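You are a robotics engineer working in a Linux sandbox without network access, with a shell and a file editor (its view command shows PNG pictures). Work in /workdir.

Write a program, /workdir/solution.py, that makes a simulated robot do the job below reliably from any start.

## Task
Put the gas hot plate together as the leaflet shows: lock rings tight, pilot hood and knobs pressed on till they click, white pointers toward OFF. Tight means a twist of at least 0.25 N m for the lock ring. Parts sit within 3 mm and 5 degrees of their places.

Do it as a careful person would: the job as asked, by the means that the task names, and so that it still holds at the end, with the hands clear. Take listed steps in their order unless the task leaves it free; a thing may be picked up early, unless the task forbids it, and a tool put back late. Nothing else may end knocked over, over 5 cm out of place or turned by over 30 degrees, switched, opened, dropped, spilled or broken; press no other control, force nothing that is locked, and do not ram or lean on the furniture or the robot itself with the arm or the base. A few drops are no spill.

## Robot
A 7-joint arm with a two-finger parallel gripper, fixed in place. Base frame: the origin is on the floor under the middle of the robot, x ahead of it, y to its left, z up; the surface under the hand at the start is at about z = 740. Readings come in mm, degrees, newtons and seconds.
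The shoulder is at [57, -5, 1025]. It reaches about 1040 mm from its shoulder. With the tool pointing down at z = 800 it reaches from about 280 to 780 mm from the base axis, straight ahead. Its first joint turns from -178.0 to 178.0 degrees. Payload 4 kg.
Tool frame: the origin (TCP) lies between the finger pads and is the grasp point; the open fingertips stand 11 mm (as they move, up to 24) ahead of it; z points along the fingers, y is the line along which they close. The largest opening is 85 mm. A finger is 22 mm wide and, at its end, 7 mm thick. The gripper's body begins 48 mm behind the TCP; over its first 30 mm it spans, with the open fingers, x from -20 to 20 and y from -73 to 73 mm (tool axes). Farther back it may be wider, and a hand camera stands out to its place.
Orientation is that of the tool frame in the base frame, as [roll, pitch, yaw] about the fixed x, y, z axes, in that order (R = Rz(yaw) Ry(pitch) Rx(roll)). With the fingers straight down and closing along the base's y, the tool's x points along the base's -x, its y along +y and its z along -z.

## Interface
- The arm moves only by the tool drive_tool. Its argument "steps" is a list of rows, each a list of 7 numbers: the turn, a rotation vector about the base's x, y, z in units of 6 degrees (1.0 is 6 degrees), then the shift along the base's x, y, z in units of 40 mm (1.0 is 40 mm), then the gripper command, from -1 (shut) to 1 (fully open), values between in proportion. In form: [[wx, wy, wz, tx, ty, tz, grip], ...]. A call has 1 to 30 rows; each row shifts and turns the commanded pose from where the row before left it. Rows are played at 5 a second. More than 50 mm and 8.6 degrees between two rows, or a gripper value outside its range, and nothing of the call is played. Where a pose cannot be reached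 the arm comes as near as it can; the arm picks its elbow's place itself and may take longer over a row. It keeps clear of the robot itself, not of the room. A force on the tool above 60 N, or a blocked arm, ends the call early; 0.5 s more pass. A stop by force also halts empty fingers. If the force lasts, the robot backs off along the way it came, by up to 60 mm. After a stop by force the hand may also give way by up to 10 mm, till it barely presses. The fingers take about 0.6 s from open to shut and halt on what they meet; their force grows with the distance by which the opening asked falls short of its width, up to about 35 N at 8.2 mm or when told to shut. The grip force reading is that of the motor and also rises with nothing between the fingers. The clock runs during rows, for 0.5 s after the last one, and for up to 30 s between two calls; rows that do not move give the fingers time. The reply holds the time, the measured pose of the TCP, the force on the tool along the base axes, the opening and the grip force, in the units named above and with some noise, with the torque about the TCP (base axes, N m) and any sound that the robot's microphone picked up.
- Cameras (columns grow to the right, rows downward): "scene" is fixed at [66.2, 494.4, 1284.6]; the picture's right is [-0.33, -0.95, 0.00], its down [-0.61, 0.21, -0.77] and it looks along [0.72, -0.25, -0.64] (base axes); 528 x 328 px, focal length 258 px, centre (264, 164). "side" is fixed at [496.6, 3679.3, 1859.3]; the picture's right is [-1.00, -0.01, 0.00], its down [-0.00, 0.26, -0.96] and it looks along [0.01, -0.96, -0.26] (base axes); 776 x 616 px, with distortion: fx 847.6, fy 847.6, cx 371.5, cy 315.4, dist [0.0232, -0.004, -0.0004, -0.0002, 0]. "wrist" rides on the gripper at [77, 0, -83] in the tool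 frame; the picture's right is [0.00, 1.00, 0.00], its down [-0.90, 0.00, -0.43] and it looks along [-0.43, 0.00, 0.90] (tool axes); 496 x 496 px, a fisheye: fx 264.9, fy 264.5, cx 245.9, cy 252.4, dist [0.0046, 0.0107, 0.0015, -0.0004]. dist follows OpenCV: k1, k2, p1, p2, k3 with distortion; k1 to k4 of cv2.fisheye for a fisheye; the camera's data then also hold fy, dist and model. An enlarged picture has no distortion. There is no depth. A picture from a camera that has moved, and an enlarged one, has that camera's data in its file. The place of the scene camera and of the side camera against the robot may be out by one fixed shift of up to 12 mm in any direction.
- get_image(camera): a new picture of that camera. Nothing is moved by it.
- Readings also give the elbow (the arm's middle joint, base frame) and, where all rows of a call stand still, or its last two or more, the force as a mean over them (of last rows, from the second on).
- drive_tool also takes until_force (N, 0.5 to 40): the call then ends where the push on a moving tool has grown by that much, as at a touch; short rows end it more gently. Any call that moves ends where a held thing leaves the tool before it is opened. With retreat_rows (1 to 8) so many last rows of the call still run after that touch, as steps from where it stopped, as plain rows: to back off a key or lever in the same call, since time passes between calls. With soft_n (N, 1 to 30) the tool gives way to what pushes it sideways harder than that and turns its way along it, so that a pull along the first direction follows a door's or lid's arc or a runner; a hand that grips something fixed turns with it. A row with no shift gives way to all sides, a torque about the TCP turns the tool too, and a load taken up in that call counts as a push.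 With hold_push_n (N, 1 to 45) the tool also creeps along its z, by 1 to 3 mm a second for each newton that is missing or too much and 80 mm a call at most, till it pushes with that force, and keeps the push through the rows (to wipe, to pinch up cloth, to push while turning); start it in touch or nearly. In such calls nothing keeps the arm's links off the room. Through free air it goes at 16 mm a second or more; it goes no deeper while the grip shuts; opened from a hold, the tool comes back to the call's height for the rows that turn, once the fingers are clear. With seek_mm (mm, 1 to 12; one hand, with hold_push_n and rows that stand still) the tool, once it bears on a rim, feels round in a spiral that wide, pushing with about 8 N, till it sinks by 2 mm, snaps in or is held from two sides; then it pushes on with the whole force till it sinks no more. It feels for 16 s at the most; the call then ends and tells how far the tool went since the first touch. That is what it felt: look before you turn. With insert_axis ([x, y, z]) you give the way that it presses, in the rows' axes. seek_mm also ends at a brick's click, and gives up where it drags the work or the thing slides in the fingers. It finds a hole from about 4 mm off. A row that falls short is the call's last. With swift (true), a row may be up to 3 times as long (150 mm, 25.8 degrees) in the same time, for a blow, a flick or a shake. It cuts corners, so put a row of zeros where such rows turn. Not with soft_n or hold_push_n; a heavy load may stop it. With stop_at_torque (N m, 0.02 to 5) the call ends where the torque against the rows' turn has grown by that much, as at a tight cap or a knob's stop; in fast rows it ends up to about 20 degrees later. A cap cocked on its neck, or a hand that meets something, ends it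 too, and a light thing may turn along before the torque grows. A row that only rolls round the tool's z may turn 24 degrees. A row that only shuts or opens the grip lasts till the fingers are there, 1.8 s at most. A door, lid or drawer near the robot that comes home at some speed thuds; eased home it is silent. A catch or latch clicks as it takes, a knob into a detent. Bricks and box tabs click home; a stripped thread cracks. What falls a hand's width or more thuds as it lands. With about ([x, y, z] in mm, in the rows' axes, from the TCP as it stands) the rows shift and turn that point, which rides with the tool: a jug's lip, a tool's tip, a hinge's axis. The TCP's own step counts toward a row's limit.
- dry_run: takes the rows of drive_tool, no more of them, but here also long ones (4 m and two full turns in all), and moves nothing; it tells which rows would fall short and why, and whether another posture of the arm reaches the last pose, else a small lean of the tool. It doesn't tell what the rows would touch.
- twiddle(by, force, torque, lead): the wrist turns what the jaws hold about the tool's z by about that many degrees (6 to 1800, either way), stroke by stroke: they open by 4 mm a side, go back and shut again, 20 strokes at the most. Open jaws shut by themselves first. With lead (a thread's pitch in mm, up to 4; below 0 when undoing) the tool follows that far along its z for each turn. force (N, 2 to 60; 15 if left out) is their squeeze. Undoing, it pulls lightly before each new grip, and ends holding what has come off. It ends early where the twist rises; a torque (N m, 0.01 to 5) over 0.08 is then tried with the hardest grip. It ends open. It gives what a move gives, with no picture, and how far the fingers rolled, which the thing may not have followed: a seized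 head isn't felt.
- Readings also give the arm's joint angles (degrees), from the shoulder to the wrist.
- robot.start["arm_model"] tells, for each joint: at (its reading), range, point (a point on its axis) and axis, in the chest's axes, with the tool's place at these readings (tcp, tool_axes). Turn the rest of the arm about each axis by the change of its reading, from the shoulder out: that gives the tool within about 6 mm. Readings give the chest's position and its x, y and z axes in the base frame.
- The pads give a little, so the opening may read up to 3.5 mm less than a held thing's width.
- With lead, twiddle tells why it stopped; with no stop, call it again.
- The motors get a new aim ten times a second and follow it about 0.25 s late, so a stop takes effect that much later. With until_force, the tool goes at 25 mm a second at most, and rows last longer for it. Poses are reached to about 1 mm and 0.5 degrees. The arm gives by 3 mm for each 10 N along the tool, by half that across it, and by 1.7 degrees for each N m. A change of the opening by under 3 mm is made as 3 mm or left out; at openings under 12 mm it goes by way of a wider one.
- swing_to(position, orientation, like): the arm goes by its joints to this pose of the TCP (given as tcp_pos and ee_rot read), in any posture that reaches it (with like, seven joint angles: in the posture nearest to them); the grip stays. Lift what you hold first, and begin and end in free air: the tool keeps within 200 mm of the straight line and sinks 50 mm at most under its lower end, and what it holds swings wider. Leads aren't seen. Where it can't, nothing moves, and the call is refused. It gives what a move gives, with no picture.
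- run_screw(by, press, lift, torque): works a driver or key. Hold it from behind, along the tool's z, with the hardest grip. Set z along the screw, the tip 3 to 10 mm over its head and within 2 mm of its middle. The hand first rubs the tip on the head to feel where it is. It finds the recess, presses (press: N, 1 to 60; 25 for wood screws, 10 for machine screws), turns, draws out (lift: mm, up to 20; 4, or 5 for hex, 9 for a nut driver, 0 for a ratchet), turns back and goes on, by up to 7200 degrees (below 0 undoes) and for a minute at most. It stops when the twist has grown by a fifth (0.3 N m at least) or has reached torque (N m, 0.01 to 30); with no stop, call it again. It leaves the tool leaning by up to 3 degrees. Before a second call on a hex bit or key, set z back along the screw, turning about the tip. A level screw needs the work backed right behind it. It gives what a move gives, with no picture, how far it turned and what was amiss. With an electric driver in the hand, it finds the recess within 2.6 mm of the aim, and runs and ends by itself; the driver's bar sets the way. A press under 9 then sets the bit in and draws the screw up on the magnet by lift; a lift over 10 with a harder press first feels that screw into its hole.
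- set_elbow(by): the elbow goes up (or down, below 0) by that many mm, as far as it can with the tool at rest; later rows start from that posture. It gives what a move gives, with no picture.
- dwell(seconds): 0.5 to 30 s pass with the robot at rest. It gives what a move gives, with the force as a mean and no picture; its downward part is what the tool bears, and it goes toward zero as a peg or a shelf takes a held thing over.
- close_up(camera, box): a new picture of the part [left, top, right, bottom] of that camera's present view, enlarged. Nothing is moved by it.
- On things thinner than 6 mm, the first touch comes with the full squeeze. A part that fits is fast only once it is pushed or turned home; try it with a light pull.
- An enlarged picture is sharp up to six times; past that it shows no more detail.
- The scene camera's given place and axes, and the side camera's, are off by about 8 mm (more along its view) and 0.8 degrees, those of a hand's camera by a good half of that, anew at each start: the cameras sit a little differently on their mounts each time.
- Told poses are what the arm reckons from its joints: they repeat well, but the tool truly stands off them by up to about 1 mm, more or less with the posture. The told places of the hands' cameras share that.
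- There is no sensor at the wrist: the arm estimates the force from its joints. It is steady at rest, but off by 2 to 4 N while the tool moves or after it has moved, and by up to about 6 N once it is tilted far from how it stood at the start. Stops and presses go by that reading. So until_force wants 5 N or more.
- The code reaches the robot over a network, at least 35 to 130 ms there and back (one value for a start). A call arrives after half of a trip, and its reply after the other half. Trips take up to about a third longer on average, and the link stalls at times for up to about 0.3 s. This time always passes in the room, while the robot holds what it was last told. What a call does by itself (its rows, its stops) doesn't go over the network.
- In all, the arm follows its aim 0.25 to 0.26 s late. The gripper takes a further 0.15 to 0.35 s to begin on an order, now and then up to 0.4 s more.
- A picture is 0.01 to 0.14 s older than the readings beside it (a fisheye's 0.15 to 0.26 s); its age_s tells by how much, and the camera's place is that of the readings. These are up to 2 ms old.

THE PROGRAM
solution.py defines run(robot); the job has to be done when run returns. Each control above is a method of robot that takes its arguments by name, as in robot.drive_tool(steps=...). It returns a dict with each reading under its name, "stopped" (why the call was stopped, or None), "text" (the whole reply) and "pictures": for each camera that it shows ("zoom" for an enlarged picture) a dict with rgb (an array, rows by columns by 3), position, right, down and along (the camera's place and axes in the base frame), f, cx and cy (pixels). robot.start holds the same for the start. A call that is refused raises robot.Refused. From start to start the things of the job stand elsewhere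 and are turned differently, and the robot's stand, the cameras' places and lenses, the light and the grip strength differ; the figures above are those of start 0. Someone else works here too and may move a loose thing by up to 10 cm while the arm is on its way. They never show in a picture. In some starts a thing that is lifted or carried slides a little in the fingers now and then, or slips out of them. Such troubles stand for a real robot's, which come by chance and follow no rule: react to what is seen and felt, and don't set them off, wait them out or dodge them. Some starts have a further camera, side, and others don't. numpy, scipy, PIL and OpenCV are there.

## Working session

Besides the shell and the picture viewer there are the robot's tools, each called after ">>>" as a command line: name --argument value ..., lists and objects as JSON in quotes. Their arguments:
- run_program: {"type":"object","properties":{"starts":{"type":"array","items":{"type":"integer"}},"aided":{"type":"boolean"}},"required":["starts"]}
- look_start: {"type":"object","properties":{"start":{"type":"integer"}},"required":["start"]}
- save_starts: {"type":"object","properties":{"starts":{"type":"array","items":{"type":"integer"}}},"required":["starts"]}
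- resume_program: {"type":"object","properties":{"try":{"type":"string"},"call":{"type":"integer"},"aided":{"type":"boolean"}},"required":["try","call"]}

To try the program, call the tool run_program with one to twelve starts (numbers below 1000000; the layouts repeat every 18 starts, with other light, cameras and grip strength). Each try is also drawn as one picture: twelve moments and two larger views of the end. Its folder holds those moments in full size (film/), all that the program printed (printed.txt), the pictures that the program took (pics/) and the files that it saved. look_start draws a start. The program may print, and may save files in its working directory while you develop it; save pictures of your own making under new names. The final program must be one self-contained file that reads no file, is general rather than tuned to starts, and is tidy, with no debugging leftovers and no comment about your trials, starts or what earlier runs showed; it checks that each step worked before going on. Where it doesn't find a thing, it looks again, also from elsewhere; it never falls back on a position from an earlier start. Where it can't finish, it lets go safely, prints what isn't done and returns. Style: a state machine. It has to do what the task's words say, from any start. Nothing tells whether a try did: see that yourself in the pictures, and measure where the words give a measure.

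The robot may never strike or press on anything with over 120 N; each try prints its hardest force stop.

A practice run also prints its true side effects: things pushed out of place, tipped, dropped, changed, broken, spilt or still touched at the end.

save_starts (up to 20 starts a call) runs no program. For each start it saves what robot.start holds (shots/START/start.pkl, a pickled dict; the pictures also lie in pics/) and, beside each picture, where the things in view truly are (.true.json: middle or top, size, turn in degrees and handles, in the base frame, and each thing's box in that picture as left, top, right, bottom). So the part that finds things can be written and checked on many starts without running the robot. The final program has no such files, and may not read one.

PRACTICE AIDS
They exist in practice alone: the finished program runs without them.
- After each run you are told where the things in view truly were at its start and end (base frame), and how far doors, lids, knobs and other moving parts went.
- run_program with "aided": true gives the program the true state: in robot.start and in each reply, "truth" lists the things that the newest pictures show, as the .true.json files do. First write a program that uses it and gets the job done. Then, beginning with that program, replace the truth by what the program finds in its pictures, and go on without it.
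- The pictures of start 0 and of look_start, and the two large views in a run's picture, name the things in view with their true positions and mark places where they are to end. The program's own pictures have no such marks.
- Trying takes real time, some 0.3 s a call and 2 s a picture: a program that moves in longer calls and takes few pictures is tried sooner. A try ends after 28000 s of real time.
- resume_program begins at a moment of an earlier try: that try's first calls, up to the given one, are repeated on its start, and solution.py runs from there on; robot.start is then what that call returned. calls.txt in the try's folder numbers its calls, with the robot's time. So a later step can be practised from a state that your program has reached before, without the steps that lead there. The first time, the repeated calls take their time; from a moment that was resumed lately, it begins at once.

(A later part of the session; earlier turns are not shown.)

```bash
cd /workdir; cat src/e_find.py src/f_arm.py
```

```text
# ---------------------------------------------------------------- finding the loose parts

SURE_HOLD = 0.85              # the support beyond which no better fit of a held part is sought


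def tint(rgb):
    return np.log((rgb[..., ::2] + 8) / (rgb[..., 1:2] + 8))


def grid(xs, ys, z):
    return np.array([[x, y, z] for x in xs for y in ys], float)


def disc(radius):
    points = grid(*[np.linspace(-radius, radius, 15)] * 2, 0)
    return points[np.linalg.norm(points, axis=1) <= radius]


class Palette:
    """Tells colours apart by those of the plate's grey top and of the table around it."""

    def __init__(self, views, plate):
        def colours(points, blockers):
            return np.vstack([view.colours(points)[view.behind(blockers).sees(points)] for view in views])

        top = colours(plate @ grid(range(-170, 171, 20), range(-130, 81, 20), 0), [])
        table = colours(plate @ grid([*range(-330, -200, 10), *range(210, 331, 10)], range(-120, 81, 20),
                                     -PLATE_HEIGHT), [Thing(PLATE, plate)])
        self.grey = np.median(tint(top[top.max(1) <= np.median(top.max(1))]), axis=0)
        self.table = np.median(tint(table), axis=0)
        self.brightness = np.median(table.mean(1))

    def share(self, colour, rgb):
        """How well, from 0 to 1, each pixel has the named colour."""
        tints = tint(rgb)
        if colour == "table":
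            return ramp(np.linalg.norm(tints - self.table, axis=-1), 0.2, 0.1)
        if colour == "red":
            return ramp(tints[..., 0] - self.grey[0], 0.45, 0.65)
        if colour == "brass":
            return ramp(tints[..., 1] - self.grey[1], -0.42, -0.56)
        neutral = ramp(np.linalg.norm(tints - self.grey - [-0.02, 0.05], axis=-1), 0.26, 0.16)
        light = ramp(rgb.mean(-1) / self.brightness, 0.55, 0.8)
        return neutral * (1 - light if colour == "dark" else light)


@lru_cache(maxsize=None)
def section(kind, yaw):
    """Points inside a kind's section at its level, and in a band around it, 2 mm apart."""
    half = 2 * int(kind.extent / 2 + 6)
    ticks = np.arange(-half, half + 1, 2.0)
    points = np.stack([*np.meshgrid(ticks, ticks), np.full((len(ticks),) * 2, kind.level)], -1)
    inside = clearance(kind.solids, points @ rot_z(yaw)) < 0
    away = 2 * cv2.distanceTransform((~inside).astype(np.uint8), cv2.DIST_L2, 3)
    return points, inside, (away > 4) & (away < 11)


def find_parts(view, kinds, palette, table):
    """Everything on the table that has the colour and the section of one of the kinds."""
    ahead = view.on_plane(view.lens.centre - [0, 50], table)
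    found = []
    for kind in kinds:
        image, places = plan_view(view, ahead + UP * kind.level, min(view.camera.p[2] - table, 400), 2.0)
        colour = palette.share(kind.colour, image).astype(np.float32)
        yaws = range(0, 90, 5) if kind is GRATE else [0]
        scores = np.array([cv2.filter2D(colour, -1, inside / inside.sum() - band / band.sum())
                           for _, inside, band in (section(kind, yaw) for yaw in yaws)])
        best = scores.max(0)
        for row, column in np.argwhere((best > 0.55) & (best == cv2.dilate(best, np.ones((11, 11))))):
            yaw = yaws[scores[:, row, column].argmax()]
            points, inside, band = section(kind, yaw)
            origin = places[row, column] - UP * kind.level
            ground = palette.share("table", view.colours(origin + points[band])).mean()
            score = float(best[row, column] * min(1.0, 0.3 + ground))
            if score > 0.55 and view.sees(origin + points[inside]).mean() > 0.8:
                found.append(Thing(kind, Pose(origin, rot_z(yaw)), score, doubt=3.0))
    return found


def overlap(a, b):
    return flat_distance(a.middle, b.middle) < 0.9 * (a.kind.radius + b.kind.radius)


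def distinct(things, merit):
    """Of sightings that overlap, the best one; but a small one does not oust a much larger one."""
    kept = []
    for thing in sorted(things, key=merit, reverse=True):
        if not any(overlap(thing, other) and thing.kind.radius < 2 * other.kind.radius for other in kept):
            kept.append(thing)
    return kept


def arrivals(before, now, kind, palette, level):
    """Pixels, with scores, around which a view that was taken twice shows new edges enough for a kind."""
    def steepness(image):
        slopes = [cv2.Sobel(cv2.GaussianBlur(image, (0, 0), 0.8), -1, *order) / 8 for order in ((1, 0), (0, 1))]
        return np.hypot(*slopes).max(2)

    ahead = now.on_plane(now.lens.centre - [0, 50], level)
    (old, _), (new, places) = (plan_view(view, ahead, 1.5 * (now.camera.p[2] - level), 1.0) for view in (before, now))
    fresh = ramp(steepness(new) - 1.3 * cv2.dilate(steepness(old), None), 0.8, 3)
    fresh *= now.sees(places.reshape(-1, 3), 5).reshape(fresh.shape)
    fresh *= 0.4 + 0.6 * cv2.dilate(palette.share(kind.colour, new), None, iterations=2)
    kernel = cv2.getStructuringElement(cv2.MORPH_ELLIPSE, (2 * int(1.1 * kind.extent) + 5,) * 2)
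    scores = cv2.filter2D(fresh, -1, kernel / (20 * kind.radius), borderType=cv2.BORDER_CONSTANT)
    scores = cv2.GaussianBlur(scores, (0, 0), kind.radius / 5)
    peaks = (scores > 0.12) & (scores == cv2.dilate(scores, np.ones_like(kernel)))
    return list(zip(now.project(places[peaks]), scores[peaks]))


def refit(view, thing, reach, turn=3.0):
    """Fits a thing that rests at a known height and tilt, from its pose so far."""
    kind, pose = thing.kind, thing.pose
    on_side = 20 < pose.tilt < 160
    spread = [reach, reach, 0.2, 3 * turn * (abs(pose.tilt - 90) < 1 and kind.symmetry > 0), 0,
              turn * (on_side or kind.symmetry > 0)]
    return fit_shape([view], kind, pose, spread, reach, rot_z(bearing(pose.R[:, 2])))


def fit_held(view, kind, hold):
    """The fit of a part in the fingers, in which it may have slid down or turned."""
    tool = view.tool
    pads, spread = tool @ (18 * UP), [3, 0.7, 2, 3 if kind.large else 1, 4, 3 if kind.symmetry else 0.5]

    def fit_from(pose):
        return fit_shape([view], kind, pose, spread, 3, tool.R, pads)

    best = fit_from(tool @ hold)
    for turns in [0], range(-40, 41, 10):
        if best.support < SURE_HOLD:
            fits = [fit_from((tool @ hold).turned(rotation(turn * tool.R[:, 1]), pads).shifted(-slid * UP))
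                    for turn, slid in product(turns, (0, 3, 6, 9))]
            other = max(fits, key=lambda fit: fit.support)
            best = other if other.support > best.support + 0.04 else best
    return fit_from(best.pose)


def attitudes(kind, tilts):
    """Orientations with these tilts, so near to each other that a fit finds what lies between."""
    rolls = np.arange(0, kind.symmetry or 1, 6 if kind.large else 15)
    return [rot_z(yaw) @ rot_y(tilt) @ rot_z(roll) for tilt in tilts for roll in rolls
            for yaw in np.linspace(0, 360, max(1, round(28 * np.sin(np.radians(tilt)))), endpoint=False)]


def likely_poses(view, thing, tilts, levels, reach):
    """The poses that best meet the picture's edges, of those that rest on a level near the thing."""
    kind, pixel = thing.kind, view.project(thing.middle)
    edges, tries = EdgeMap(view, kind, thing.middle, reach), []
    for axes, level in product(attitudes(kind, tilts), levels):
        middle = view.on_plane(pixel, level - ((kind.skin - kind.middle) @ axes[2]).min())
        tries.append(edges.place(Pose(middle - axes @ kind.middle, axes)))
    return [fit.pose for fit in sorted(tries, key=lambda fit: -fit.support)]


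def examine(view, thing, table):
    """The fit of a part that lies on the table as it was laid out."""
    kind = thing.kind
    poses = likely_poses(view, thing, kind.tilts[:1], [table], 12)[:8]
    fits = [refit(view, Thing(kind, pose), 2 + kind.extent / 12, 8) for pose in poses]
    return max((refit(view, Thing(kind, fit.pose), 1) for fit in fits), key=lambda fit: fit.support)


def examine_tumbled(views, thing, levels):
    """The fit of a part that may lie in any way, on one of the levels or on other things."""
    kind = thing.kind

    def free_fit(pose, reach):
        return fit_shape(views, kind, pose, [reach, reach, reach, 8, 8, 8], reach)

    def merit(fit):
        height = min((fit.pose @ kind.skin)[:, 2].min() - np.array(levels), key=abs)
        return fit.support - 0.06 * ramp(height, 1.5, 5) - 0.3 * ramp(height, -2, -6)

    poses = likely_poses(views[0], thing, kind.tilts, levels, kind.extent + 10)[:24]
    poses += [pose.turned(pose.R @ rot_x(180) @ pose.R.T, pose @ (kind.level * UP)) for pose in poses[:6]
              if 180 in kind.tilts]
    fits = sorted((free_fit(pose, 2 + kind.extent / 10) for pose in poses), key=merit)
    return max((free_fit(fit.pose, 2) for fit in fits[-8:]), key=merit)


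# ---------------------------------------------------------------- the arm

OPEN = 85.0
FLIP = np.diag([1.0, -1.0, -1.0])


def tool_axes(yaw, lean=0.0):
    """Fingers down with the camera toward `yaw`, then leaned so that they point that way."""
    return rot_z(yaw) @ rot_y(-lean) @ FLIP


class Reach:
    """What the arm can reach with its elbow up."""

    def __init__(self, start):
        model = start["arm_model"]
        chest = Pose(start["chest position"], np.array(start["chest axes"]).T)
        points = chest @ np.array(model["point"])
        self.shoulder = np.array([*points[0, :2], points[1, 2]])
        self.upper = np.linalg.norm(points[3] - points[1])
        self.fore = np.linalg.norm(points[5] - points[3])
        self.hand = np.linalg.norm(chest @ np.array(model["tcp"]) - points[5])
        self.longest = self.upper + self.fore - 4

    def wrist(self, tool):
        return tool.p - self.hand * tool.R[:, 2] - self.shoulder

    def azimuth(self, point):
        return bearing(point - self.shoulder)

    def point(self, azimuth, radius, height):
        return np.array([*(self.shoulder + rot_z(azimuth) @ [radius, 0, 0])[:2], height])

    def polar(self, tool):
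        """The wrist's azimuth and radius, the TCP's height, the lean about two axes, and the roll."""
        wrist = self.wrist(tool)
        axes = rot_z(-bearing(wrist)) @ tool.R
        swing = np.cross(-UP, axes[:, 2])
        lean = swing * angle_between(-UP, axes[:, 2]) / max(np.linalg.norm(swing), 1e-9)
        roll = bearing(rotation(-lean) @ axes[:, 0])
        return np.array([bearing(wrist), np.hypot(*wrist[:2]), tool.p[2], lean[0], lean[1], roll])

    def from_polar(self, values):
        azimuth, radius, height, sideways, inward, roll = values
        axes = rot_z(azimuth) @ rotation([sideways, inward, 0]) @ rot_z(roll) @ FLIP
        return Pose(self.point(azimuth, radius, height) + self.hand * axes[:, 2] * [1, 1, 0], axes)

    def joints(self, tool):
        """Near joint angles for a pose, good enough to choose a posture by."""
        wrist, polar = self.wrist(tool), self.polar(tool)
        span = min(np.linalg.norm(wrist), self.longest)
        bend = np.degrees(np.arccos(np.clip((span ** 2 - self.upper ** 2 - self.fore ** 2)
                                            / (2 * self.upper * self.fore), -1, 1)))
        lift = angle_between(UP, wrist) - bearing(rot_z(bend) @ [self.fore, 0, 0] + [self.upper, 0, 0])
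        return np.array([polar[0], lift, 0, bend, 0, 180 + polar[4] - lift - bend, polar[5]])

    def allows(self, tool, margin=0.0):
        if not 290 < np.linalg.norm(self.wrist(tool)) < self.longest - margin:
            return False
        joints = self.joints(tool)
        return abs(joints[5]) < 108 and abs(joints[6]) < 160 and abs(joints[0]) < 125

    def drawn_in(self, tool, margin):
        """The pose, moved toward the robot as far as it takes to be within reach."""
        wrist = self.wrist(tool)
        excess = np.hypot(*wrist[:2]) - np.sqrt(max((self.longest - margin) ** 2 - wrist[2] ** 2, 0))
        return tool.shifted(rot_z(bearing(wrist)) @ [-max(excess, 0), 0, 0])


def eased(count):
    """Shares of a way in steps of 1 / count at most, which start and end slowly."""
    speeds = np.r_[1 / 3, 2 / 3, np.ones(max(count - 2, 0)), 2 / 3, 1 / 3] if count > 1 else np.ones(1)
    return np.cumsum(speeds) / speeds.sum()


def pace(start, end, step):
    """How many rows it takes from one pose to another."""
    return max(length(end.p - start.p) / step, length(start.turn_to(end)) / 7, 1e-6)


class Arm:
    """The robot's controls in terms of poses. `aim` is the commanded pose, `tool` the measured one."""

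    def __init__(self, robot):
        self.robot, self.reply = robot, robot.start
        self.reach = Reach(robot.start)
        self.aim = self.tool
        self.asked = min(OPEN, self.opening)
        self.mount = NOMINAL_MOUNT
        self.lens = None
        self.still = True
        self.heard = ""
        self.hold = None          # the pose, in the tool frame, of the part that is held

    @property
    def tool(self):
        return Pose(self.reply["tcp_pos"], Rotation.from_euler("xyz", self.reply["ee_rot"], degrees=True).as_matrix())

    @property
    def opening(self):
        return float(self.reply["width"])

    @property
    def force(self):
        return np.array(self.reply["ft_force"], float)

    @property
    def lost_hold(self):
        return self.hold is not None and self.opening < 1.0

    @property
    def polar(self):
        """The aim in polar terms, with the roll on the side on which the last joint stands."""
        values, last = self.reach.polar(self.aim), self.reply["joint angles"][6]
        return np.r_[values[:5], last + wrap(values[5] - last)]

    @property
    def contorted(self):
        return abs(self.reply["joint angles"][2]) > 60

    def call(self, control, **arguments):
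        try:
            self.reply = getattr(self.robot, control)(**arguments)
        except self.robot.Refused as refusal:
            self.aim = self.tool
            raise Trouble(f"{control} was refused ({refusal})") from refusal
        self.heard += self.reply["text"]
        self.still = control == "dwell"
        return self.reply["stopped"]

    def play(self, poses, **options):
        """Drives through the poses; returns whether a touch that was asked for ended the move."""
        for first in range(0, len(poses), 30):
            rows, before = [], self.aim
            for pose in poses[first:first + 30]:
                row = [*self.aim.turn_to(pose) / 6, *(pose.p - self.aim.p) / 40, self.asked / 42.5 - 1]
                rows.append([float(value) for value in row])
                self.aim = pose
            stopped = self.call("drive_tool", steps=rows, **options)
            if self.lost_hold or (stopped and "row's line" not in stopped):
                self.aim = self.tool
                raise Trouble("the part has slipped from the fingers" if self.lost_hold else stopped)
            if stopped:
                way = self.aim.p - before.p
                self.aim = before.toward(self.aim, (self.tool.p - before.p) @ way / max(way @ way, 1e-9))
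                return True
        return False

    def arrive(self, goal):
        if length(self.tool.p - goal.p) > 5:
            self.rest()
        if length(self.tool.p - goal.p) > 8:
            self.aim = self.tool
            raise Trouble("the arm fell short")

    def follow(self, way, step):
        """A move through free air along a list of poses."""
        way = [self.aim, *way]
        paces = np.cumsum([0, *(pace(a, b, step) for a, b in zip(way, way[1:]))])
        marks = np.interp(eased(int(paces[-1]) + 1) * paces[-1], paces, range(len(way))) - 1e-9
        self.play([way[int(mark)].toward(way[int(mark) + 1], mark % 1) for mark in marks])
        self.arrive(way[-1])

    def move(self, goal, step=25.0):
        self.follow([goal], step)

    def arc(self, goal):
        """A move through free air around the robot that keeps the last joint off its stops."""
        stations = np.linspace(self.polar, self.reach.polar(goal), 21)
        self.follow([self.reach.drawn_in(self.reach.from_polar(station), 12) for station in stations], 32)

    def feel(self, goal, step, force):
        """A straight move that ends at a touch; returns whether there was one."""
        shares = np.linspace(0, 1, int(pace(self.aim, goal, step)) + 2)[1:]
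        return self.play([self.aim.toward(goal, share) for share in shares], until_force=force)

    def settle(self, goal):
        """A move after which the measured place is corrected across the table."""
        self.move(goal)
        for _ in range(3):
            miss = (goal.p - self.tool.p) * [1, 1, 0]
            if length(miss) > 0.45:
                self.move(self.aim.shifted(0.55 * miss))

    def swing(self, goal):
        """A move by the joints into the plain posture; it needs much free air."""
        euler = Rotation.from_matrix(goal.R).as_euler("xyz", degrees=True)
        self.call("swing_to", position=goal.p.tolist(), orientation=euler.tolist(),
                  like=self.reach.joints(goal).tolist())
        self.aim = goal
        self.arrive(goal)

    def push(self, force):
        """Pushes straight down from a light touch, till something clicks or the force is reached."""
        level = self.aim.p[2]
        while "snap" not in self.heard and self.force[2] < force and level - self.aim.p[2] < 1.3 * force:
            give = 0.15 * (self.force - np.clip(self.force, -5, 5)) * [1, 1, 0]
            depth = np.clip((force - self.force[2]) / 6, 1.4, 2.6)
            self.play([self.aim.shifted(share * (give - depth * UP)) for share in (0.5, 1)])
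        self.move(self.aim.shifted((self.tool.p[2] - self.aim.p[2]) * UP), 10)

    def grip(self, opening):
        self.asked = float(np.clip(opening, 0, OPEN))
        self.play([self.aim])

    def rest(self):
        if not self.still:
            self.call("dwell", seconds=0.5)

    def aimed_at(self, point, distance, axes):
        """The pose with these axes from which the camera sees the point above the fingers."""
        sight = axes @ self.mount.R @ rot_x(9) @ UP
        return Pose(point - distance * sight - axes @ self.mount.p, axes)

    def picture(self, control, name, **arguments):
        reply = getattr(self.robot, control)(camera="wrist", **arguments)
        return View(reply["pictures"][name], self.tool, self.opening, self.mount)

    def look(self):
        self.rest()
        view = self.picture("get_image", "wrist")
        self.lens = view.lens
        return view

    def zoom(self, points, margin):
        """An enlarged picture of the points and what lies within `margin` of them."""
        self.rest()
        local = (self.tool @ self.mount).local(points)
        pixels = self.lens.project(np.vstack([local + margin * side * axis for side in (-1, 1) for axis in np.eye(3)]))
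        size = 2 * self.lens.centre.mean()
        low, high = np.clip(pixels.min(0), 0, size - 50), np.clip(pixels.max(0), 40, size - 12)
        return self.picture("close_up", "zoom", box=[int(v) for v in (*low, *np.maximum(high, low + 30))])
```

```bash
cd /workdir; cat src/g_plan.py
```

```text
# ---------------------------------------------------------------- what stands where

FAR = 30.0                    # gaps wider than this are all alike


class Scene:
    """The plate, the parts fitted to it and the loose ones."""

    def __init__(self, plate, palette, robot):
        self.plate, self.palette = plate, palette
        self.table = plate.p[2] - PLATE_HEIGHT
        self.body = Thing(PLATE, plate)
        middle = plate @ Pose([0, -19, -PLATE_HEIGHT], rot_z(0 if plate.local(robot)[1] < 0 else 180))
        self.leaflet = Thing(LEAFLET_ROOM, middle @ Pose([0, 165, 0], rot_x(-22)))
        self.fitted = [Thing(step.socket, plate @ Pose(step.place)) for step in leaflet_steps()
                       if step.kind in (HOOD, BOWL, KNOB)]
        self.loose = []
        self.mistaken = []        # sightings that proved false from close by
        self.spots = []           # places where there is known to be table

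    def gap(self, points):
        """The least distance from the points to the table or a thing."""
        least = min(FAR, points[:, 2].min() - self.table)
        for thing in (self.body, self.leaflet, *self.fitted, *self.loose):
            near = points[np.linalg.norm(points - thing.middle, axis=1) < thing.kind.extent + FAR]
            if len(near):
                least = min(least, clearance(thing.kind.solids, thing.pose.local(near)).min() - thing.doubt)
        return least

    def of_kind(self, kind):
        return [thing for thing in self.loose if thing.kind is kind]

    def plate_distance(self, point):
        """How far the point is from the plate as seen from above; below 0 over it."""
        x, y, _ = self.plate.local(point)
        return max(abs(x) - 180, y - 86, -140 - y)

    def levels(self, thing):
        """The heights of the surfaces on which a thing may have come to rest."""
        distance = self.plate_distance(thing.middle)
        if distance > thing.kind.extent / 2:
            return [self.table]
        return [self.plate.p[2], self.table] if distance > -thing.kind.extent - 20 else [self.plate.p[2]]

    def surface_point(self, view, pixel, height):
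        """What shows at a pixel, if it lies at that height over the plate or the table."""
        point = view.on_plane(pixel, self.plate.p[2] + height)
        return point if self.plate_distance(point) < 0 else view.on_plane(pixel, self.table + height)

    def hazard(self, point):
        """How bad it would be for a part to fall here."""
        outline = np.vstack([self.body.skin[::50], *self.spots])[:, :2].astype(np.float32)
        beyond = -cv2.pointPolygonTest(cv2.convexHull(outline), point[:2].tolist(), True)
        return 8 * ramp(beyond, -10, 30) + sum(thing.kind.top / 20 for thing in self.loose
                                               if flat_distance(thing.middle, point) < thing.kind.extent + 20)

    def blocker(self, part):
        """The nearest of the loose things that stand close by a part and were not yet made out, or None."""
        def room(thing):
            return flat_distance(thing.middle, part.middle) - thing.kind.radius - part.kind.radius

        return min((thing for thing in self.loose if thing.doubt and room(thing) < 45), key=room, default=None)

    def plausible(self, thing):
        x, y, _ = self.leaflet.pose.local(thing.middle)
        return (self.plate_distance(thing.middle) > 5 and (abs(x) > 240 or y < -10)
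                and not any(other.kind is thing.kind and overlap(thing, other) for other in self.mistaken))

    def gone(self, view, thing):
        """Whether the view shows bare table where the thing was."""
        points = thing.middle + disc(thing.kind.radius)
        return (view.sees(points).all() and view.pixel_size(thing.middle) < 2
                and self.palette.share("table", view.colours(points)).mean() > 0.92)

    def update(self, view, kinds):
        """Takes in what a picture shows of the loose parts of these kinds."""
        view = view.behind([self.body, *self.fitted])
        seen = [thing for thing in find_parts(view, kinds, self.palette, self.table) if self.plausible(thing)]
        known = [thing for thing in self.loose if thing.kind in kinds and not self.gone(view, thing)]
        self.loose = distinct(seen + known, lambda thing: thing.score + 0.15 * (thing in seen))
        self.spots += [thing.middle for thing in self.loose if thing in seen and thing.score > 0.8
                       and all(flat_distance(thing.middle, spot) > 40 for spot in self.spots)]

    def enter(self, part):
        """Takes in a part that was made out from close by, in place of the sightings that it gave rise to."""
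        self.loose = [thing for thing in self.loose if thing.kind.colour != part.kind.colour
                      or thing.kind.radius > 1.5 * part.kind.radius
                      or flat_distance(thing.middle, part.middle) > part.kind.radius] + [part]


# ---------------------------------------------------------------- planning grasps and ways

SPARE = 16.0                  # by how much the jaws open wider than a part
FLOOR = 40.0                  # ways stay this high over the table, above any small part that was moved
PITCHES = sorted(range(-180, 180, 5), key=abs)
PAD_SPOTS = np.array([[x, 0, z] for x in range(-10, 11) for z in np.arange(-22, 4, 0.5)])


def grasp(thing, grip, turn, pitch):
    """The tool pose whose pads cover most of a grip's patch, and the share that they cover."""
    frame, axes = thing.pose @ grip.frame @ Pose(R=rot_z(turn)), tool_axes(0, pitch)
    centre = np.array([np.mean(grip.xs), grip.y, np.mean(grip.zs)])
    patch = (grid(np.unique(np.linspace(*grip.xs, 5)), [grip.y], 0)[:, None]
             + np.outer(np.linspace(*grip.zs, 8), UP)).reshape(-1, 3)
    on_pad = PAD_SPOTS[:, None] + (patch - centre) @ axes
    cover = ramp(np.minimum(11 - np.abs(on_pad[..., 0]), -on_pad[..., 2]), -1, 2).mean(1)
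    corners = centre + (np.array([[-11, 0, 0], [11, 0, 0]]) - PAD_SPOTS[:, None]) @ axes.T
    cover *= np.all((corners[..., 2] > grip.zs[0] - 0.3)
                    & ((frame @ corners)[..., 2] > thing.skin[:, 2].min() + 1.5), axis=1)
    best = np.argmax(cover - 0.003 * np.abs(PAD_SPOTS[:, 0]))
    return frame @ Pose(centre - axes @ (PAD_SPOTS[best] + tip_reach(grip.width) * UP), axes), cover[best]


@dataclass
class Plan:
    """How to hold a part (`hold` is its pose in the tool frame), whence to come at it and where to put it."""
    cost: float
    grip: Grip
    hold: Pose
    approach: np.ndarray
    targets: list
    target: Pose              # the easiest of the targets
    aside: bool = False       # whether the part is only put down elsewhere


class Planner:
    """Chooses tool poses that the arm reaches with ease and that keep the hand clear."""

    def __init__(self, scene, reach):
        self.scene, self.reach = scene, reach
        self.failed = []

    def strain(self, tool):
        lean = angle_between(-UP, tool.R[:, 2])
        if lean > 66 or not (self.reach.allows(tool, 3) and self.reach.allows(tool.shifted(22 * UP))):
            return np.inf
        *_, sideways, _, roll = self.reach.polar(tool)
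        stretch = ramp(self.reach.longest - length(self.reach.wrist(tool)), 36, 3)
        repeats = sum(length(tool.p - pose.p) < 25 and length(tool.turn_to(pose)) < 18 for pose in self.failed)
        return (lean / 20) ** 2 + (sideways / 30) ** 2 + (roll / 110) ** 4 + 8 * stretch ** 2 + 3 * repeats

    def crowding(self, tool, opening):
        fingers, body = (tool @ points for points in hand_points(round(opening)))
        body_gap = self.scene.gap(body)
        finger_gap = self.scene.gap(fingers + UP) if body_gap > 5 else 0
        return np.inf if finger_gap < 1.5 else 4 * ramp(body_gap, 18, 5) ** 2 + 3 * ramp(finger_gap, 2.5, 1.5)

    def easiest(self, tools, opening, bound=np.inf):
        """The cost and the index of the best of the poses; the index is None if none is below the bound."""
        strains, best = [self.strain(tool) for tool in tools], None
        for index in np.argsort(strains):
            if strains[index] >= bound:
                break
            cost = strains[index] + self.crowding(tools[index], opening)
            if cost < bound:
                bound, best = cost, index
        return bound, best

    def approach(self, part, tool, opening):
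        """A direction from which the open hand gets to a grasp without meeting anything, or None."""
        fingers, body = hand_points(round(opening))
        for way in UP, -tool.R[:, 2]:
            points = np.vstack([tool.shifted(back * way) @ np.vstack([fingers, body]) for back in (0, 12, 26, 45)])
            if clearance(part.kind.solids, part.pose.local(points)).min() > 0 and self.scene.gap(points + UP) > 1:
                return way
        return None

    def putting(self, hold, opening, targets, bound=np.inf):
        """The cost of the easiest of the targets for a part that is held so, and that target or None."""
        targets = [target for target in targets if abs(target.R[2] @ hold.R[1]) < 0.3]
        cost, best = self.easiest([target @ hold.inverse() for target in targets], opening, bound)
        return cost, None if best is None else targets[best]

    def carry(self, part, grips, targets):
        """The best way to take a part and to put it at one of the targets, or None."""
        best, bound = None, np.inf
        for pitch, grip in product(PITCHES, grips):
            opening = grip.width + SPARE
            turns = [turn for turn in grip.turns
                     if (axes := part.pose.R @ grip.frame.R @ tool_axes(turn, pitch))[2, 2] < -0.4
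                     and abs(axes[2, 1]) < 0.25 and (angle_between(-UP, axes[:, 2]) / 20) ** 2 < bound]
            tools, covers = zip(*(grasp(part, grip, turn, pitch) for turn in turns)) if turns else ((), [0])
            if min(covers) < 0.3:
                continue
            cost = 4 * (1 - min(covers)) + 2 * (not grip.steady)
            taking, pick = self.easiest(tools, opening, bound - cost)
            if pick is None:
                continue
            hold = tools[pick].inverse() @ part.pose
            putting, target = self.putting(hold, opening, targets, bound - cost - taking)
            if target and (approach := self.approach(part, tools[pick], opening)) is not None:
                bound = cost + taking + putting
                best = Plan(bound, grip, hold, approach, targets, target)
        return best

    def fitting(self, part, step):
        seats = [self.scene.plate @ Pose(step.place + step.seat * UP, rot_z(turn)) for turn in step.turns]
        return self.carry(part, [grip for grip in part.kind.grips if grip.steady], seats)

    def free_spots(self, kind):
        """The roomiest places on the table."""
        spots = [(a + b) / 2 * [1, 1, 0] + self.scene.table * UP
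                 for a, b in combinations_with_replacement(self.scene.spots, 2)]
        spots = [spot for spot in spots if self.scene.gap(disc(1.2 * kind.radius) + spot + 12 * UP) > 8]
        spots.sort(key=lambda spot: abs(flat_distance(spot, self.reach.shoulder) - 540) / 50
                   - min(12, self.scene.gap(disc(kind.extent + 35) + spot + 12 * UP)))
        return spots[:8]

    def detour(self, part, step):
        """A way to put the part down where it can be fitted from, or else nearer to upright."""
        kind = part.kind
        tilts = [kind.tilts[0], *(tilt for tilt in (45, 70, 90) if tilt < part.pose.tilt - 15)]
        for tilt, spot in product(tilts, self.free_spots(kind)):
            middle = spot - UP * ((kind.skin - kind.middle) @ rot_y(tilt)[2]).min()
            poses = [Pose(middle, rot_z(yaw) @ rot_y(tilt)) @ Pose(-kind.middle) for yaw in range(0, 360, 30)]
            if tilt == kind.tilts[0] and kind.symmetry:
                plans = [self.fitting(Thing(kind, pose), step) for pose in poses]
                least = min((plan.cost for plan in plans if plan), default=0)
                poses = [pose for pose, plan in zip(poses, plans) if plan and plan.cost < least + 3]
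            targets = [pose @ Pose(R=rot_z(roll)) for pose in poses for roll in (ALL_ROUND if tilt else [0])]
            plan = self.carry(part, kind.grips, targets)
            if plan:
                return replace(plan, aside=True)
        return None

    def plan(self, part, step, due):
        """How to fit the part if it is due, or else how to put it aside; None if it cannot be taken."""
        self.scene.loose.remove(part)
        plan = (self.fitting(part, step) if due else None) or self.detour(part, step)
        self.scene.loose.append(part)
        return plan

    def lifted(self, stations, points, margin):
        """Poses at the stations, raised as far as it takes to keep the points clear; None if that cannot be."""
        def pose(station, height):
            return self.reach.drawn_in(self.reach.from_polar([*station[:2], height, *station[3:]]), margin)

        def clear(station, height):
            placed = pose(station, height) @ points
            return placed[:, 2].min() > self.scene.table + FLOOR and self.scene.gap(placed) > 16

        heights = np.arange(min(stations[0, 2], stations[-1, 2]), self.scene.table + 450, 10)
        least = np.array([next((height for height in heights if clear(station, height)), np.inf)
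                          for station in stations])
        if np.isinf(least).any():
            return None
        least[[0, -1]] = np.maximum(least[[0, -1]], stations[[0, -1], 2])
        places = np.array([pose(station, station[2]).p[:2] for station in stations])
        along = np.cumsum([0, *np.linalg.norm(np.diff(places, axis=0), axis=1)])
        heights = (least - np.maximum(np.abs(along - along[:, None]) - 20, 0)).max(1)
        if all(map(clear, stations, heights)):
            return list(map(pose, stations, heights))
        return None

    def crossing(self, start, goal, opening, load):
        """Poses from above the start to above the goal; a load goes low and, if it can, over bare table."""
        points = np.vstack([*hand_points(round(opening)), load])
        line, ways = np.linspace(start, self.reach.polar(goal), 21), []
        for inward in (0, 60, 130):
            stations = line - np.outer(np.sin(np.linspace(0, np.pi, len(line))), [0, inward, 0, 0, 0, 0])
            way = self.lifted(stations, points, 22 if len(load) else 12)
            if way and not len(load):
                return way
            if way and all(map(self.reach.allows, way)):
                ways.append(way)
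        if not ways:
            raise Trouble("no clear way was found")
        return min(ways, key=lambda way: sum(length(b.p - a.p) * (1 + self.scene.hazard(a @ load.mean(0)))
                                             for a, b in zip(way, way[1:])))
```

```bash
cd /workdir; cat src/h_job.py
```

```text
# ---------------------------------------------------------------- the job

TABLE = 740.0                 # as the task tells it; the plate's top is then felt
HOVER = 45.0
TOUCH = 8.0                   # N
RING_PITCH = 1.5
MOST_TROUBLES, MOST_SURVEYS, MOST_STATES = 24, 6, 260
PECKS = [rot_z(137.5 * count)[:, 0] * 0.55 * np.sqrt(count) for count in range(20)]


class State(Enum):
    FIND_PLATE = auto()
    CALIBRATE = auto()
    SURVEY = auto()
    CHOOSE = auto()
    LOCATE = auto()
    PICK = auto()
    SET_ASIDE = auto()
    SEAT = auto()
    PRESS = auto()
    TIGHTEN = auto()
    CHECK = auto()
    RECOVER = auto()
    SEEK = auto()
    FINISH = auto()


class Job:
    """The state machine: each state is the method of its name, and returns the next state."""

    def __init__(self, robot):
        self.arm = Arm(robot)
        self.reach = self.arm.reach
        self.steps = leaflet_steps()
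        self.rough_plate = self.scene = self.planner = None
        self.part = self.plan = None
        self.part_look = self.plate_look = None   # the aims and pictures that show what a slip has changed
        self.suspects = []        # where a lost part may be
        self.disturbed = set()    # kinds of which one may lie in any way
        self.fastenings = 0       # tries that are left to make the part fast
        self.fast = False
        self.surveys = 0

    def run(self):
        state, troubles = State.FIND_PLATE, 0
        for _ in range(MOST_STATES):
            if state is State.FINISH or troubles >= MOST_TROUBLES:
                break
            try:
                state = getattr(self, state.name.lower())()
            except Trouble as trouble:
                print(f"{state.name}: {trouble}")
                state, troubles = State.RECOVER, troubles + 1
        self.finish()

    @property
    def step(self):
        return self.steps[0]

    # ------------------------------------------------------------ ways and looks

    def within_reach(self, tool):
        return self.reach.drawn_in(tool, 4 if self.arm.hold is None else 20)

    def travel(self, goal):
        """Up, across and down to a pose."""
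        arm = self.arm
        load = np.empty((0, 3)) if arm.hold is None else arm.hold @ self.part.kind.skin
        way = self.planner.crossing(arm.polar, goal, max(arm.asked, arm.opening), load)
        if length(way[0].p - arm.aim.p) > 10:
            arm.move(way[0])
        arm.follow(way, 22 if len(load) else 32)
        if length(goal.p - arm.aim.p) > 0.1:
            arm.move(goal)

    def rise(self, height=HOVER, way=UP):
        self.arm.follow([self.within_reach(self.arm.aim.shifted(far * way)) for far in (6, height)], 12)

    def overlook(self, point, distance, unlike=None):
        """Goes, with open jaws, where the camera looks down on the point; if a view is given, from another side."""
        arm, azimuth, tools = self.arm, self.reach.azimuth(point), []
        for swing, lean, roll in product((0, -50, 50), range(10, 65, 5), (0, -40, 40)):
            tool = arm.aimed_at(point, distance, tool_axes(azimuth + swing, lean) @ rot_z(roll))
            sight = np.array([point, tool @ arm.mount.p])
            if (not crossed(PLATE.solids, *self.scene.plate.local(sight)[:, None])[0]
                    and (unlike is None or angle_between(sight[1] - point, unlike.camera.p - point) > 30)):
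                tools.append(tool)
        _, best = self.planner.easiest(tools, OPEN)
        if best is None:
            raise Trouble("there is no pose to look from")
        arm.asked = OPEN
        self.travel(tools[best])

    def scan(self):
        """Takes in a new picture of the loose parts; returns it with the aim from which it was taken."""
        view = self.arm.look()
        self.scene.update(view, list(dict.fromkeys(step.kind for step in self.steps)))
        return self.arm.aim, view

    def overview(self):
        self.overlook(self.scene.body.pose @ [0, -20, 0], 270)
        if self.arm.contorted:
            self.arm.swing(self.arm.aim)
        return self.scan()

    def close_view(self, *things, margin=9.0):
        view = self.arm.zoom(np.vstack([thing.skin[::5] for thing in things]), margin)
        return view.behind([self.scene.body, *self.scene.fitted])

    def held(self):
        return Thing(self.part.kind, self.arm.tool @ self.arm.hold)

    def refit_hold(self, view):
        """Measures how the part sits in the fingers; where that has changed much, chooses its target anew."""
        arm, plan, expected = self.arm, self.plan, self.held().pose
        fit = fit_held(view, self.part.kind, arm.hold)
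        hold, target = arm.tool.inverse() @ fit.pose, plan.target
        if length(fit.pose.turn_to(expected)) > 6 or length(fit.pose.p - expected.p) > 4:
            _, target = self.planner.putting(hold, plan.grip.width + SPARE, plan.targets)
        if fit.support > 0.5:
            arm.hold = hold
        if fit.support <= 0.5 or target is None:
            self.planner.failed.append(self.part.pose @ plan.hold.inverse())
            raise Trouble(f"the {self.part.kind.name} does not sit well in the fingers")
        plan.target = target

    def let_go(self):
        self.part.pose = self.held().pose
        self.arm.hold = None
        self.arm.grip(self.arm.opening + SPARE)

    def put_down(self, depth):
        """Lowers the part till it touches, and leaves it there."""
        self.arm.feel(self.arm.aim.shifted(-depth * UP), 2, 5)
        self.let_go()
        self.scene.loose.append(self.part)
        self.rise()

    def seated(self, pose):
        """Whether this is the pose of the present step's part on its place."""
        step, plate = self.step, self.scene.plate
        turn = 0 if step.turns is ALL_ROUND else abs(wrap(pose.yaw - plate.yaw, 360 / len(step.turns)))
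        offset = plate.local(pose @ step.kind.middle) - step.place - step.seat * UP - step.kind.middle
        return length(offset) < 3 and max(pose.tilt, turn) < 5

    def complete_step(self, pose):
        self.scene.fitted.append(Thing(self.steps.pop(0).kind, pose))
        self.fastenings, self.fast = 0, False

    # ------------------------------------------------------------ finding things

    def find_plate(self):
        start = self.reach.azimuth(self.arm.tool.p) / 2
        for radius, azimuth in product((500, 570), sorted(range(-90, 91, 30), key=lambda a: abs(a - start))):
            self.arm.swing(Pose(self.reach.point(azimuth, radius, TABLE + 290), tool_axes(azimuth, 15)))
            self.rough_plate = find_plate(self.arm.look(), TABLE + PLATE_HEIGHT)
            if self.rough_plate:
                return State.CALIBRATE
        print("The hot plate was not found.")
        return State.FINISH

    def calibrate(self):
        """Measures the camera's mount and the plate's pose from several sides, and feels the plate's top."""
        arm, azimuth, views = self.arm, self.reach.azimuth(self.rough_plate.p), []
        for roll, lean, distance in (-120, 0, 215), (-60, 15, 240), (0, 0, 200), (60, 15, 240), (120, 0, 215):
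            arm.arc(arm.aimed_at(self.rough_plate.p, distance, tool_axes(azimuth, lean) @ rot_z(roll)))
            views.append(arm.look())
        _, plate = calibrate(views, self.rough_plate, arm.mount, 0.05)
        arm.asked = 20
        touch = Pose(plate.p + rot_z(azimuth) @ [-45, 0, tip_reach(arm.asked)], tool_axes(azimuth))
        arm.arc(touch.shifted(60 * UP))
        arm.move(touch.shifted(14 * UP))
        if not arm.feel(touch.shifted(-14 * UP), 2, 6):
            raise Trouble("the plate's top was not felt")
        plate.p[2] = arm.tool.p[2] - tip_reach(arm.opening)
        self.rise(60)
        arm.mount, plate = calibrate(views, plate, arm.mount, 1)
        plate = face_plate(views, plate)
        self.scene = Scene(plate, Palette(views, plate), self.reach.shoulder)
        self.planner = Planner(self.scene, self.reach)
        return State.SURVEY

    def survey(self):
        """Looks over the table till all parts are known; further from elsewhere if the next one is not."""
        scene, needed = self.scene, Counter(step.kind for step in self.steps)
        self.surveys += 1
        scene.mistaken.clear()
        self.plate_look = self.plate_look or self.overview()
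        self.arm.asked = OPEN
        for rounds in ([(520, 280, 15, range(-44, 45, 22)), (680, 320, 32, range(44, -45, -22))],
                       [(430, 260, 10, range(-75, 76, 30)), (620, 250, 22, range(77, -78, -22))],
                       [(370, 250, 0, range(-60, 61, 30)), (780, 330, 42, (66, 50, 34, -34, -50, -66))]):
            for radius, height, lean, offsets in rounds:
                for azimuth in self.reach.azimuth(scene.plate.p) + np.array(offsets):
                    pose = Pose(self.reach.point(azimuth, radius, scene.table + height), tool_axes(azimuth, lean))
                    if self.reach.allows(pose, 12) and np.isfinite(self.planner.crowding(pose, OPEN)):
                        self.travel(pose)
                        self.scan()
                    if not needed - Counter(thing.kind for thing in scene.loose if thing.score > 0.68):
                        return State.CHOOSE
            if scene.of_kind(self.step.kind) and self.surveys < 3:
                break
        return State.CHOOSE

    def choose(self):
        if not self.steps:
            return State.FINISH
        if self.suspects:
            self.part = self.suspects.pop(0)
            return State.LOCATE
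        place = self.scene.plate @ self.step.place

        def merit(thing):
            alone = not any(overlap(thing, other) for other in self.scene.loose if other is not thing)
            return (thing.doubt == 0, alone, min(thing.score, 0.75), -flat_distance(thing.middle, place))

        self.part = max(self.scene.of_kind(self.step.kind), key=merit, default=None)
        if self.part:
            return State.LOCATE
        if self.surveys < MOST_SURVEYS:
            return State.SURVEY
        print(f"The {self.step.kind.name} was not found.")
        return State.FINISH

    def make_out(self, part):
        """The fit of a part that the camera looks down on; from two sides if it does not lie as it was laid out."""
        scene, kind = self.scene, part.kind
        if kind not in self.disturbed:
            fit = examine(self.close_view(part), part, scene.table)
            if fit.support > 0.55:
                return fit
        views = [self.close_view(part, margin=kind.extent / 2 + 15)]
        self.overlook(part.middle, 280 if kind.large else 215, views[0])
        views.append(self.close_view(part, margin=kind.extent / 2 + 15))
        seat = scene.plate @ (self.step.place + self.step.seat * UP)
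        levels = scene.levels(part) + ([seat[2]] if flat_distance(seat, part.middle) < 40 else [])
        return examine_tumbled(views, part, levels)

    def locate(self):
        """Looks at the part and its neighbours from close by, and plans how to take it."""
        scene, kind = self.scene, self.part.kind
        self.overlook(self.part.middle, 260 if kind.large else 215)
        self.part_look = self.scan()
        sighting = next((thing for thing in scene.of_kind(kind)
                         if flat_distance(thing.middle, self.part.middle) < 45), None)
        if sighting is None and kind not in self.disturbed:
            return State.CHOOSE
        fit = self.make_out(sighting or self.part)
        if sighting:
            scene.loose.remove(sighting)
        if fit.support < 0.42:
            scene.mistaken += [sighting] if sighting else []
            return State.CHOOSE
        self.part, self.suspects = Thing(kind, fit.pose), []
        if kind is self.step.kind and self.seated(fit.pose):
            self.complete_step(fit.pose)
            self.plate_look = self.overview()
            return State.CHOOSE
        scene.enter(self.part)
        step = next(step for step in self.steps if step.kind is kind)
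        self.plan = self.planner.plan(self.part, step, step is self.step)
        if self.plan:
            return State.PICK
        self.part = scene.blocker(self.part)
        if self.part is None:
            raise Trouble(f"the {kind.name} lies where the hand cannot take it")
        return State.LOCATE

    def seek(self):
        """Finds where a part has got to, by what has changed since it was taken."""
        scene, kind = self.scene, self.part.kind
        self.disturbed.add(kind)
        self.rise(60)
        self.fastenings, self.arm.asked = 0, OPEN
        found = [Thing(kind, self.part.pose, 0.3)]
        for aim, before in self.part_look, self.plate_look:
            self.travel(aim)
            _, now = self.scan()
            found += [Thing(kind, Pose(scene.surface_point(now, pixel, kind.middle[2]) - kind.middle), score)
                      for pixel, score in arrivals(before, now, kind, scene.palette, scene.table + 35)]
            found = [thing for thing in found if not scene.gone(now, thing)]
        self.suspects = distinct(found, lambda thing: thing.score)[:4]
        return State.CHOOSE

    # ------------------------------------------------------------ moving a part

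    def confirm(self, reach):
        """Checks that the part still lies where it was seen, and measures it anew."""
        fit = refit(self.close_view(self.part), self.part, reach)
        if fit.support < 0.33 or flat_distance(fit.pose.p, self.part.pose.p) > 1.5 * reach:
            self.planner.failed.append(self.part.pose @ self.plan.hold.inverse())
            raise Trouble(f"the {self.part.kind.name} is not where it was")
        self.part.pose = fit.pose

    def reach_in(self, goal, way):
        """Brings the open fingers around a part; what they touch twice is in their way."""
        if self.arm.feel(goal, 4, TOUCH):
            self.arm.move(self.arm.aim.shifted(5 * way))
            if self.arm.feel(goal, 2, TOUCH):
                self.planner.failed.append(goal)
                raise Trouble("the fingers met something")

    def pick(self):
        arm, part, plan = self.arm, self.part, self.plan
        arm.asked = plan.grip.width + SPARE
        self.travel(self.within_reach((part.pose @ plan.hold.inverse()).shifted(60 * plan.approach)))
        self.confirm(3)
        tool = part.pose @ plan.hold.inverse()
        arm.move(self.within_reach(tool.shifted(30 * plan.approach)))
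        self.reach_in(tool, plan.approach)
        self.confirm(2)
        arm.grip(0)
        if not max(1.0, plan.grip.width - 4.5) < arm.opening < plan.grip.width + 3.5:
            self.planner.failed.append(tool)
            raise Trouble(f"the jaws closed to {arm.opening:.0f} mm")
        arm.hold = plan.hold
        self.scene.loose.remove(part)
        self.rise(HOVER, plan.approach)
        self.refit_hold(self.close_view(self.held()))
        return State.SET_ASIDE if plan.aside else State.SEAT

    def set_aside(self):
        tool = self.plan.target @ self.arm.hold.inverse()
        self.travel(self.within_reach(tool.shifted(HOVER * UP)))
        self.arm.move(tool.shifted(15 * UP))
        self.put_down(19)
        return State.LOCATE if self.part.kind is self.step.kind else State.CHOOSE

    def align(self):
        """From above the socket, measures both it and the held part; returns the part's pose when seated."""
        arm, step, plan = self.arm, self.step, self.plan
        socket = Thing(step.socket, self.scene.plate @ Pose(step.place))

        def hidden(tool):
            return (crossed(step.kind.solids, (tool @ arm.hold).local(socket.skin), arm.hold.local(arm.mount.p))
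                    | hand_hides(tool.local(socket.skin), arm.mount.p, arm.opening)).sum()

        self.travel(min((self.within_reach((plan.target @ arm.hold.inverse()).shifted(shift))
                         for shift in grid((0, -14, 14), (0, -14, 14), step.entry + 26)), key=hidden))
        view = self.close_view(self.held(), socket)
        self.refit_hold(view)
        fit = refit(view.behind([self.held()]), socket, 1.5, 0)
        return plan.target.shifted((fit.pose.p - socket.pose.p) * [1, 1, 0]) if fit.support > 0.4 else plan.target

    def seat(self):
        """Lowers the part onto its socket; where it bears on a rim, tries again a little to the side."""
        arm, step = self.arm, self.step
        arm.heard = ""
        for count, offset in enumerate(PECKS):
            if count % 5 == 0:
                target = self.align()
            tool = (target @ arm.hold.inverse()).shifted(offset)
            arm.settle(tool.shifted((step.entry + 3.5) * UP))
            arm.feel(tool.shifted(-3 * UP), 2, TOUCH)
            if self.held().pose.p[2] - target.p[2] < step.slack:
                break
            arm.move(arm.aim.shifted((tool.p[2] + step.entry + 3 - arm.aim.p[2]) * UP), 8)
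        else:
            raise Trouble(f"the {step.kind.name} does not go onto its place")
        if step.clicks:
            arm.push(26)
        self.let_go()
        self.fastenings, self.fast = 3, "snap" in arm.heard and step.clicks
        self.rise()
        return self.fastening()

    # ------------------------------------------------------------ making a part fast

    def fastening(self):
        """What comes next for a part that was let go on its socket."""
        self.fastenings -= 1
        if self.fast or not (self.step.clicks or self.step.kind is RING):
            return State.CHECK
        return State.PRESS if self.step.clicks else State.TIGHTEN

    def press(self):
        """Presses on the part's top with shut fingers."""
        arm, top = self.arm, self.plan.target @ (self.part.kind.top * UP)
        tools = [Pose(top, tool_axes(self.reach.azimuth(top), lean) @ rot_z(roll)) @ Pose(-tip_reach(0) * UP)
                 for lean in range(0, 33, 4) for roll in (0, -45, 45, -90, 90)]
        _, best = self.planner.easiest(tools, 0)
        if best is None:
            raise Trouble("the fitted part is out of reach")
        arm.asked, arm.heard = 0, ""
        self.travel(self.within_reach(tools[best].shifted(30 * UP)))
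        arm.settle(tools[best].shifted(12 * UP))
        if arm.feel(tools[best].shifted(-8 * UP), 2, TOUCH):
            arm.push(38)
        self.fast = "snap" in arm.heard
        self.rise()
        return State.CHECK

    def tighten(self):
        """Screws the ring down with the hand on the post's axis, till the twist rises."""
        arm, target = self.arm, self.plan.target
        tips = np.array([*target.p[:2], max(self.part.pose.p[2] + 1.5, target.p[2] + 2.5)])
        tools = (Pose(tips, tool_axes(self.reach.azimuth(tips), lean)) @ Pose(-tip_reach(2 * RING.radius) * UP)
                 for lean in range(9))
        tool = next((tool for tool in tools if self.reach.allows(tool, 2)), None)
        if tool is None:
            raise Trouble("the post is out of reach")
        arm.asked = 2 * RING.radius + SPARE
        self.travel(self.within_reach(tool.shifted(35 * UP)))
        arm.settle(self.reach.drawn_in(tool.shifted(16 * UP), 0))
        self.reach_in(arm.aim.shifted(tool.p - arm.tool.p), UP)
        arm.heard = ""
        for _ in range(4):
            if arm.call("twiddle", by=720, force=15, torque=0.45 if self.fastenings > 1 else 0.32, lead=RING_PITCH):
                break
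        arm.aim, arm.asked = arm.tool, arm.opening
        self.fast = "rose to the torque" in arm.heard
        if not self.fast:
            self.part.pose = target
            raise Trouble("the ring did not come tight")
        self.rise()
        return State.CHECK

    def check(self):
        """Looks whether the part sits on its place; if it does not show there, it is sought."""
        kind, target = self.step.kind, self.plan.target
        look = self.overview()
        fit = fit_shape([self.close_view(Thing(kind, target))], replace(kind, colour="grey"), target,
                        [1.5, 1.5, 2, 3, 3, 4 if kind.symmetry else 0], 3)
        if not (self.fast or (fit.support > 0.25 and self.seated(fit.pose))):
            print(f"The {kind.name} does not show on its place.")
            return State.SEEK
        self.complete_step(target)
        self.plate_look = look
        return State.CHOOSE

    # ------------------------------------------------------------ after a trouble, and the end

    def recover(self):
        """Gets the hand clear; a part that is still held goes back to where it was taken."""
        arm = self.arm
        arm.rest()
        if arm.lost_hold:
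            arm.hold = None
            return State.SEEK
        if arm.hold is None:
            arm.grip(arm.opening + SPARE)
            self.rise()
            if self.scene is None:
                return State.FIND_PLATE
            return self.fastening() if self.fastenings else State.CHOOSE
        self.disturbed.add(self.part.kind)
        if self.plan.target is self.part.pose:
            self.put_down(250)
            return State.CHOOSE
        self.plan = replace(self.plan, target=self.part.pose, aside=True)
        return State.SET_ASIDE

    def finish(self):
        """Lets go of what is held, leaves the hand high and drawn back, and tells how the job stands."""
        try:
            if self.arm.hold is not None:
                self.put_down(250)
            self.rise(20)
            if self.scene:
                azimuth = self.reach.azimuth(self.scene.plate.p)
                self.travel(Pose(self.reach.point(azimuth, 420, self.scene.table + 280), tool_axes(azimuth)))
        except Trouble as trouble:
            print(f"FINISH: {trouble}")
        print("Not done: " + ", ".join(step.kind.name for step in self.steps) if self.steps
              else "The hot plate is put together.")


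def run(robot):
    Job(robot).run()
```

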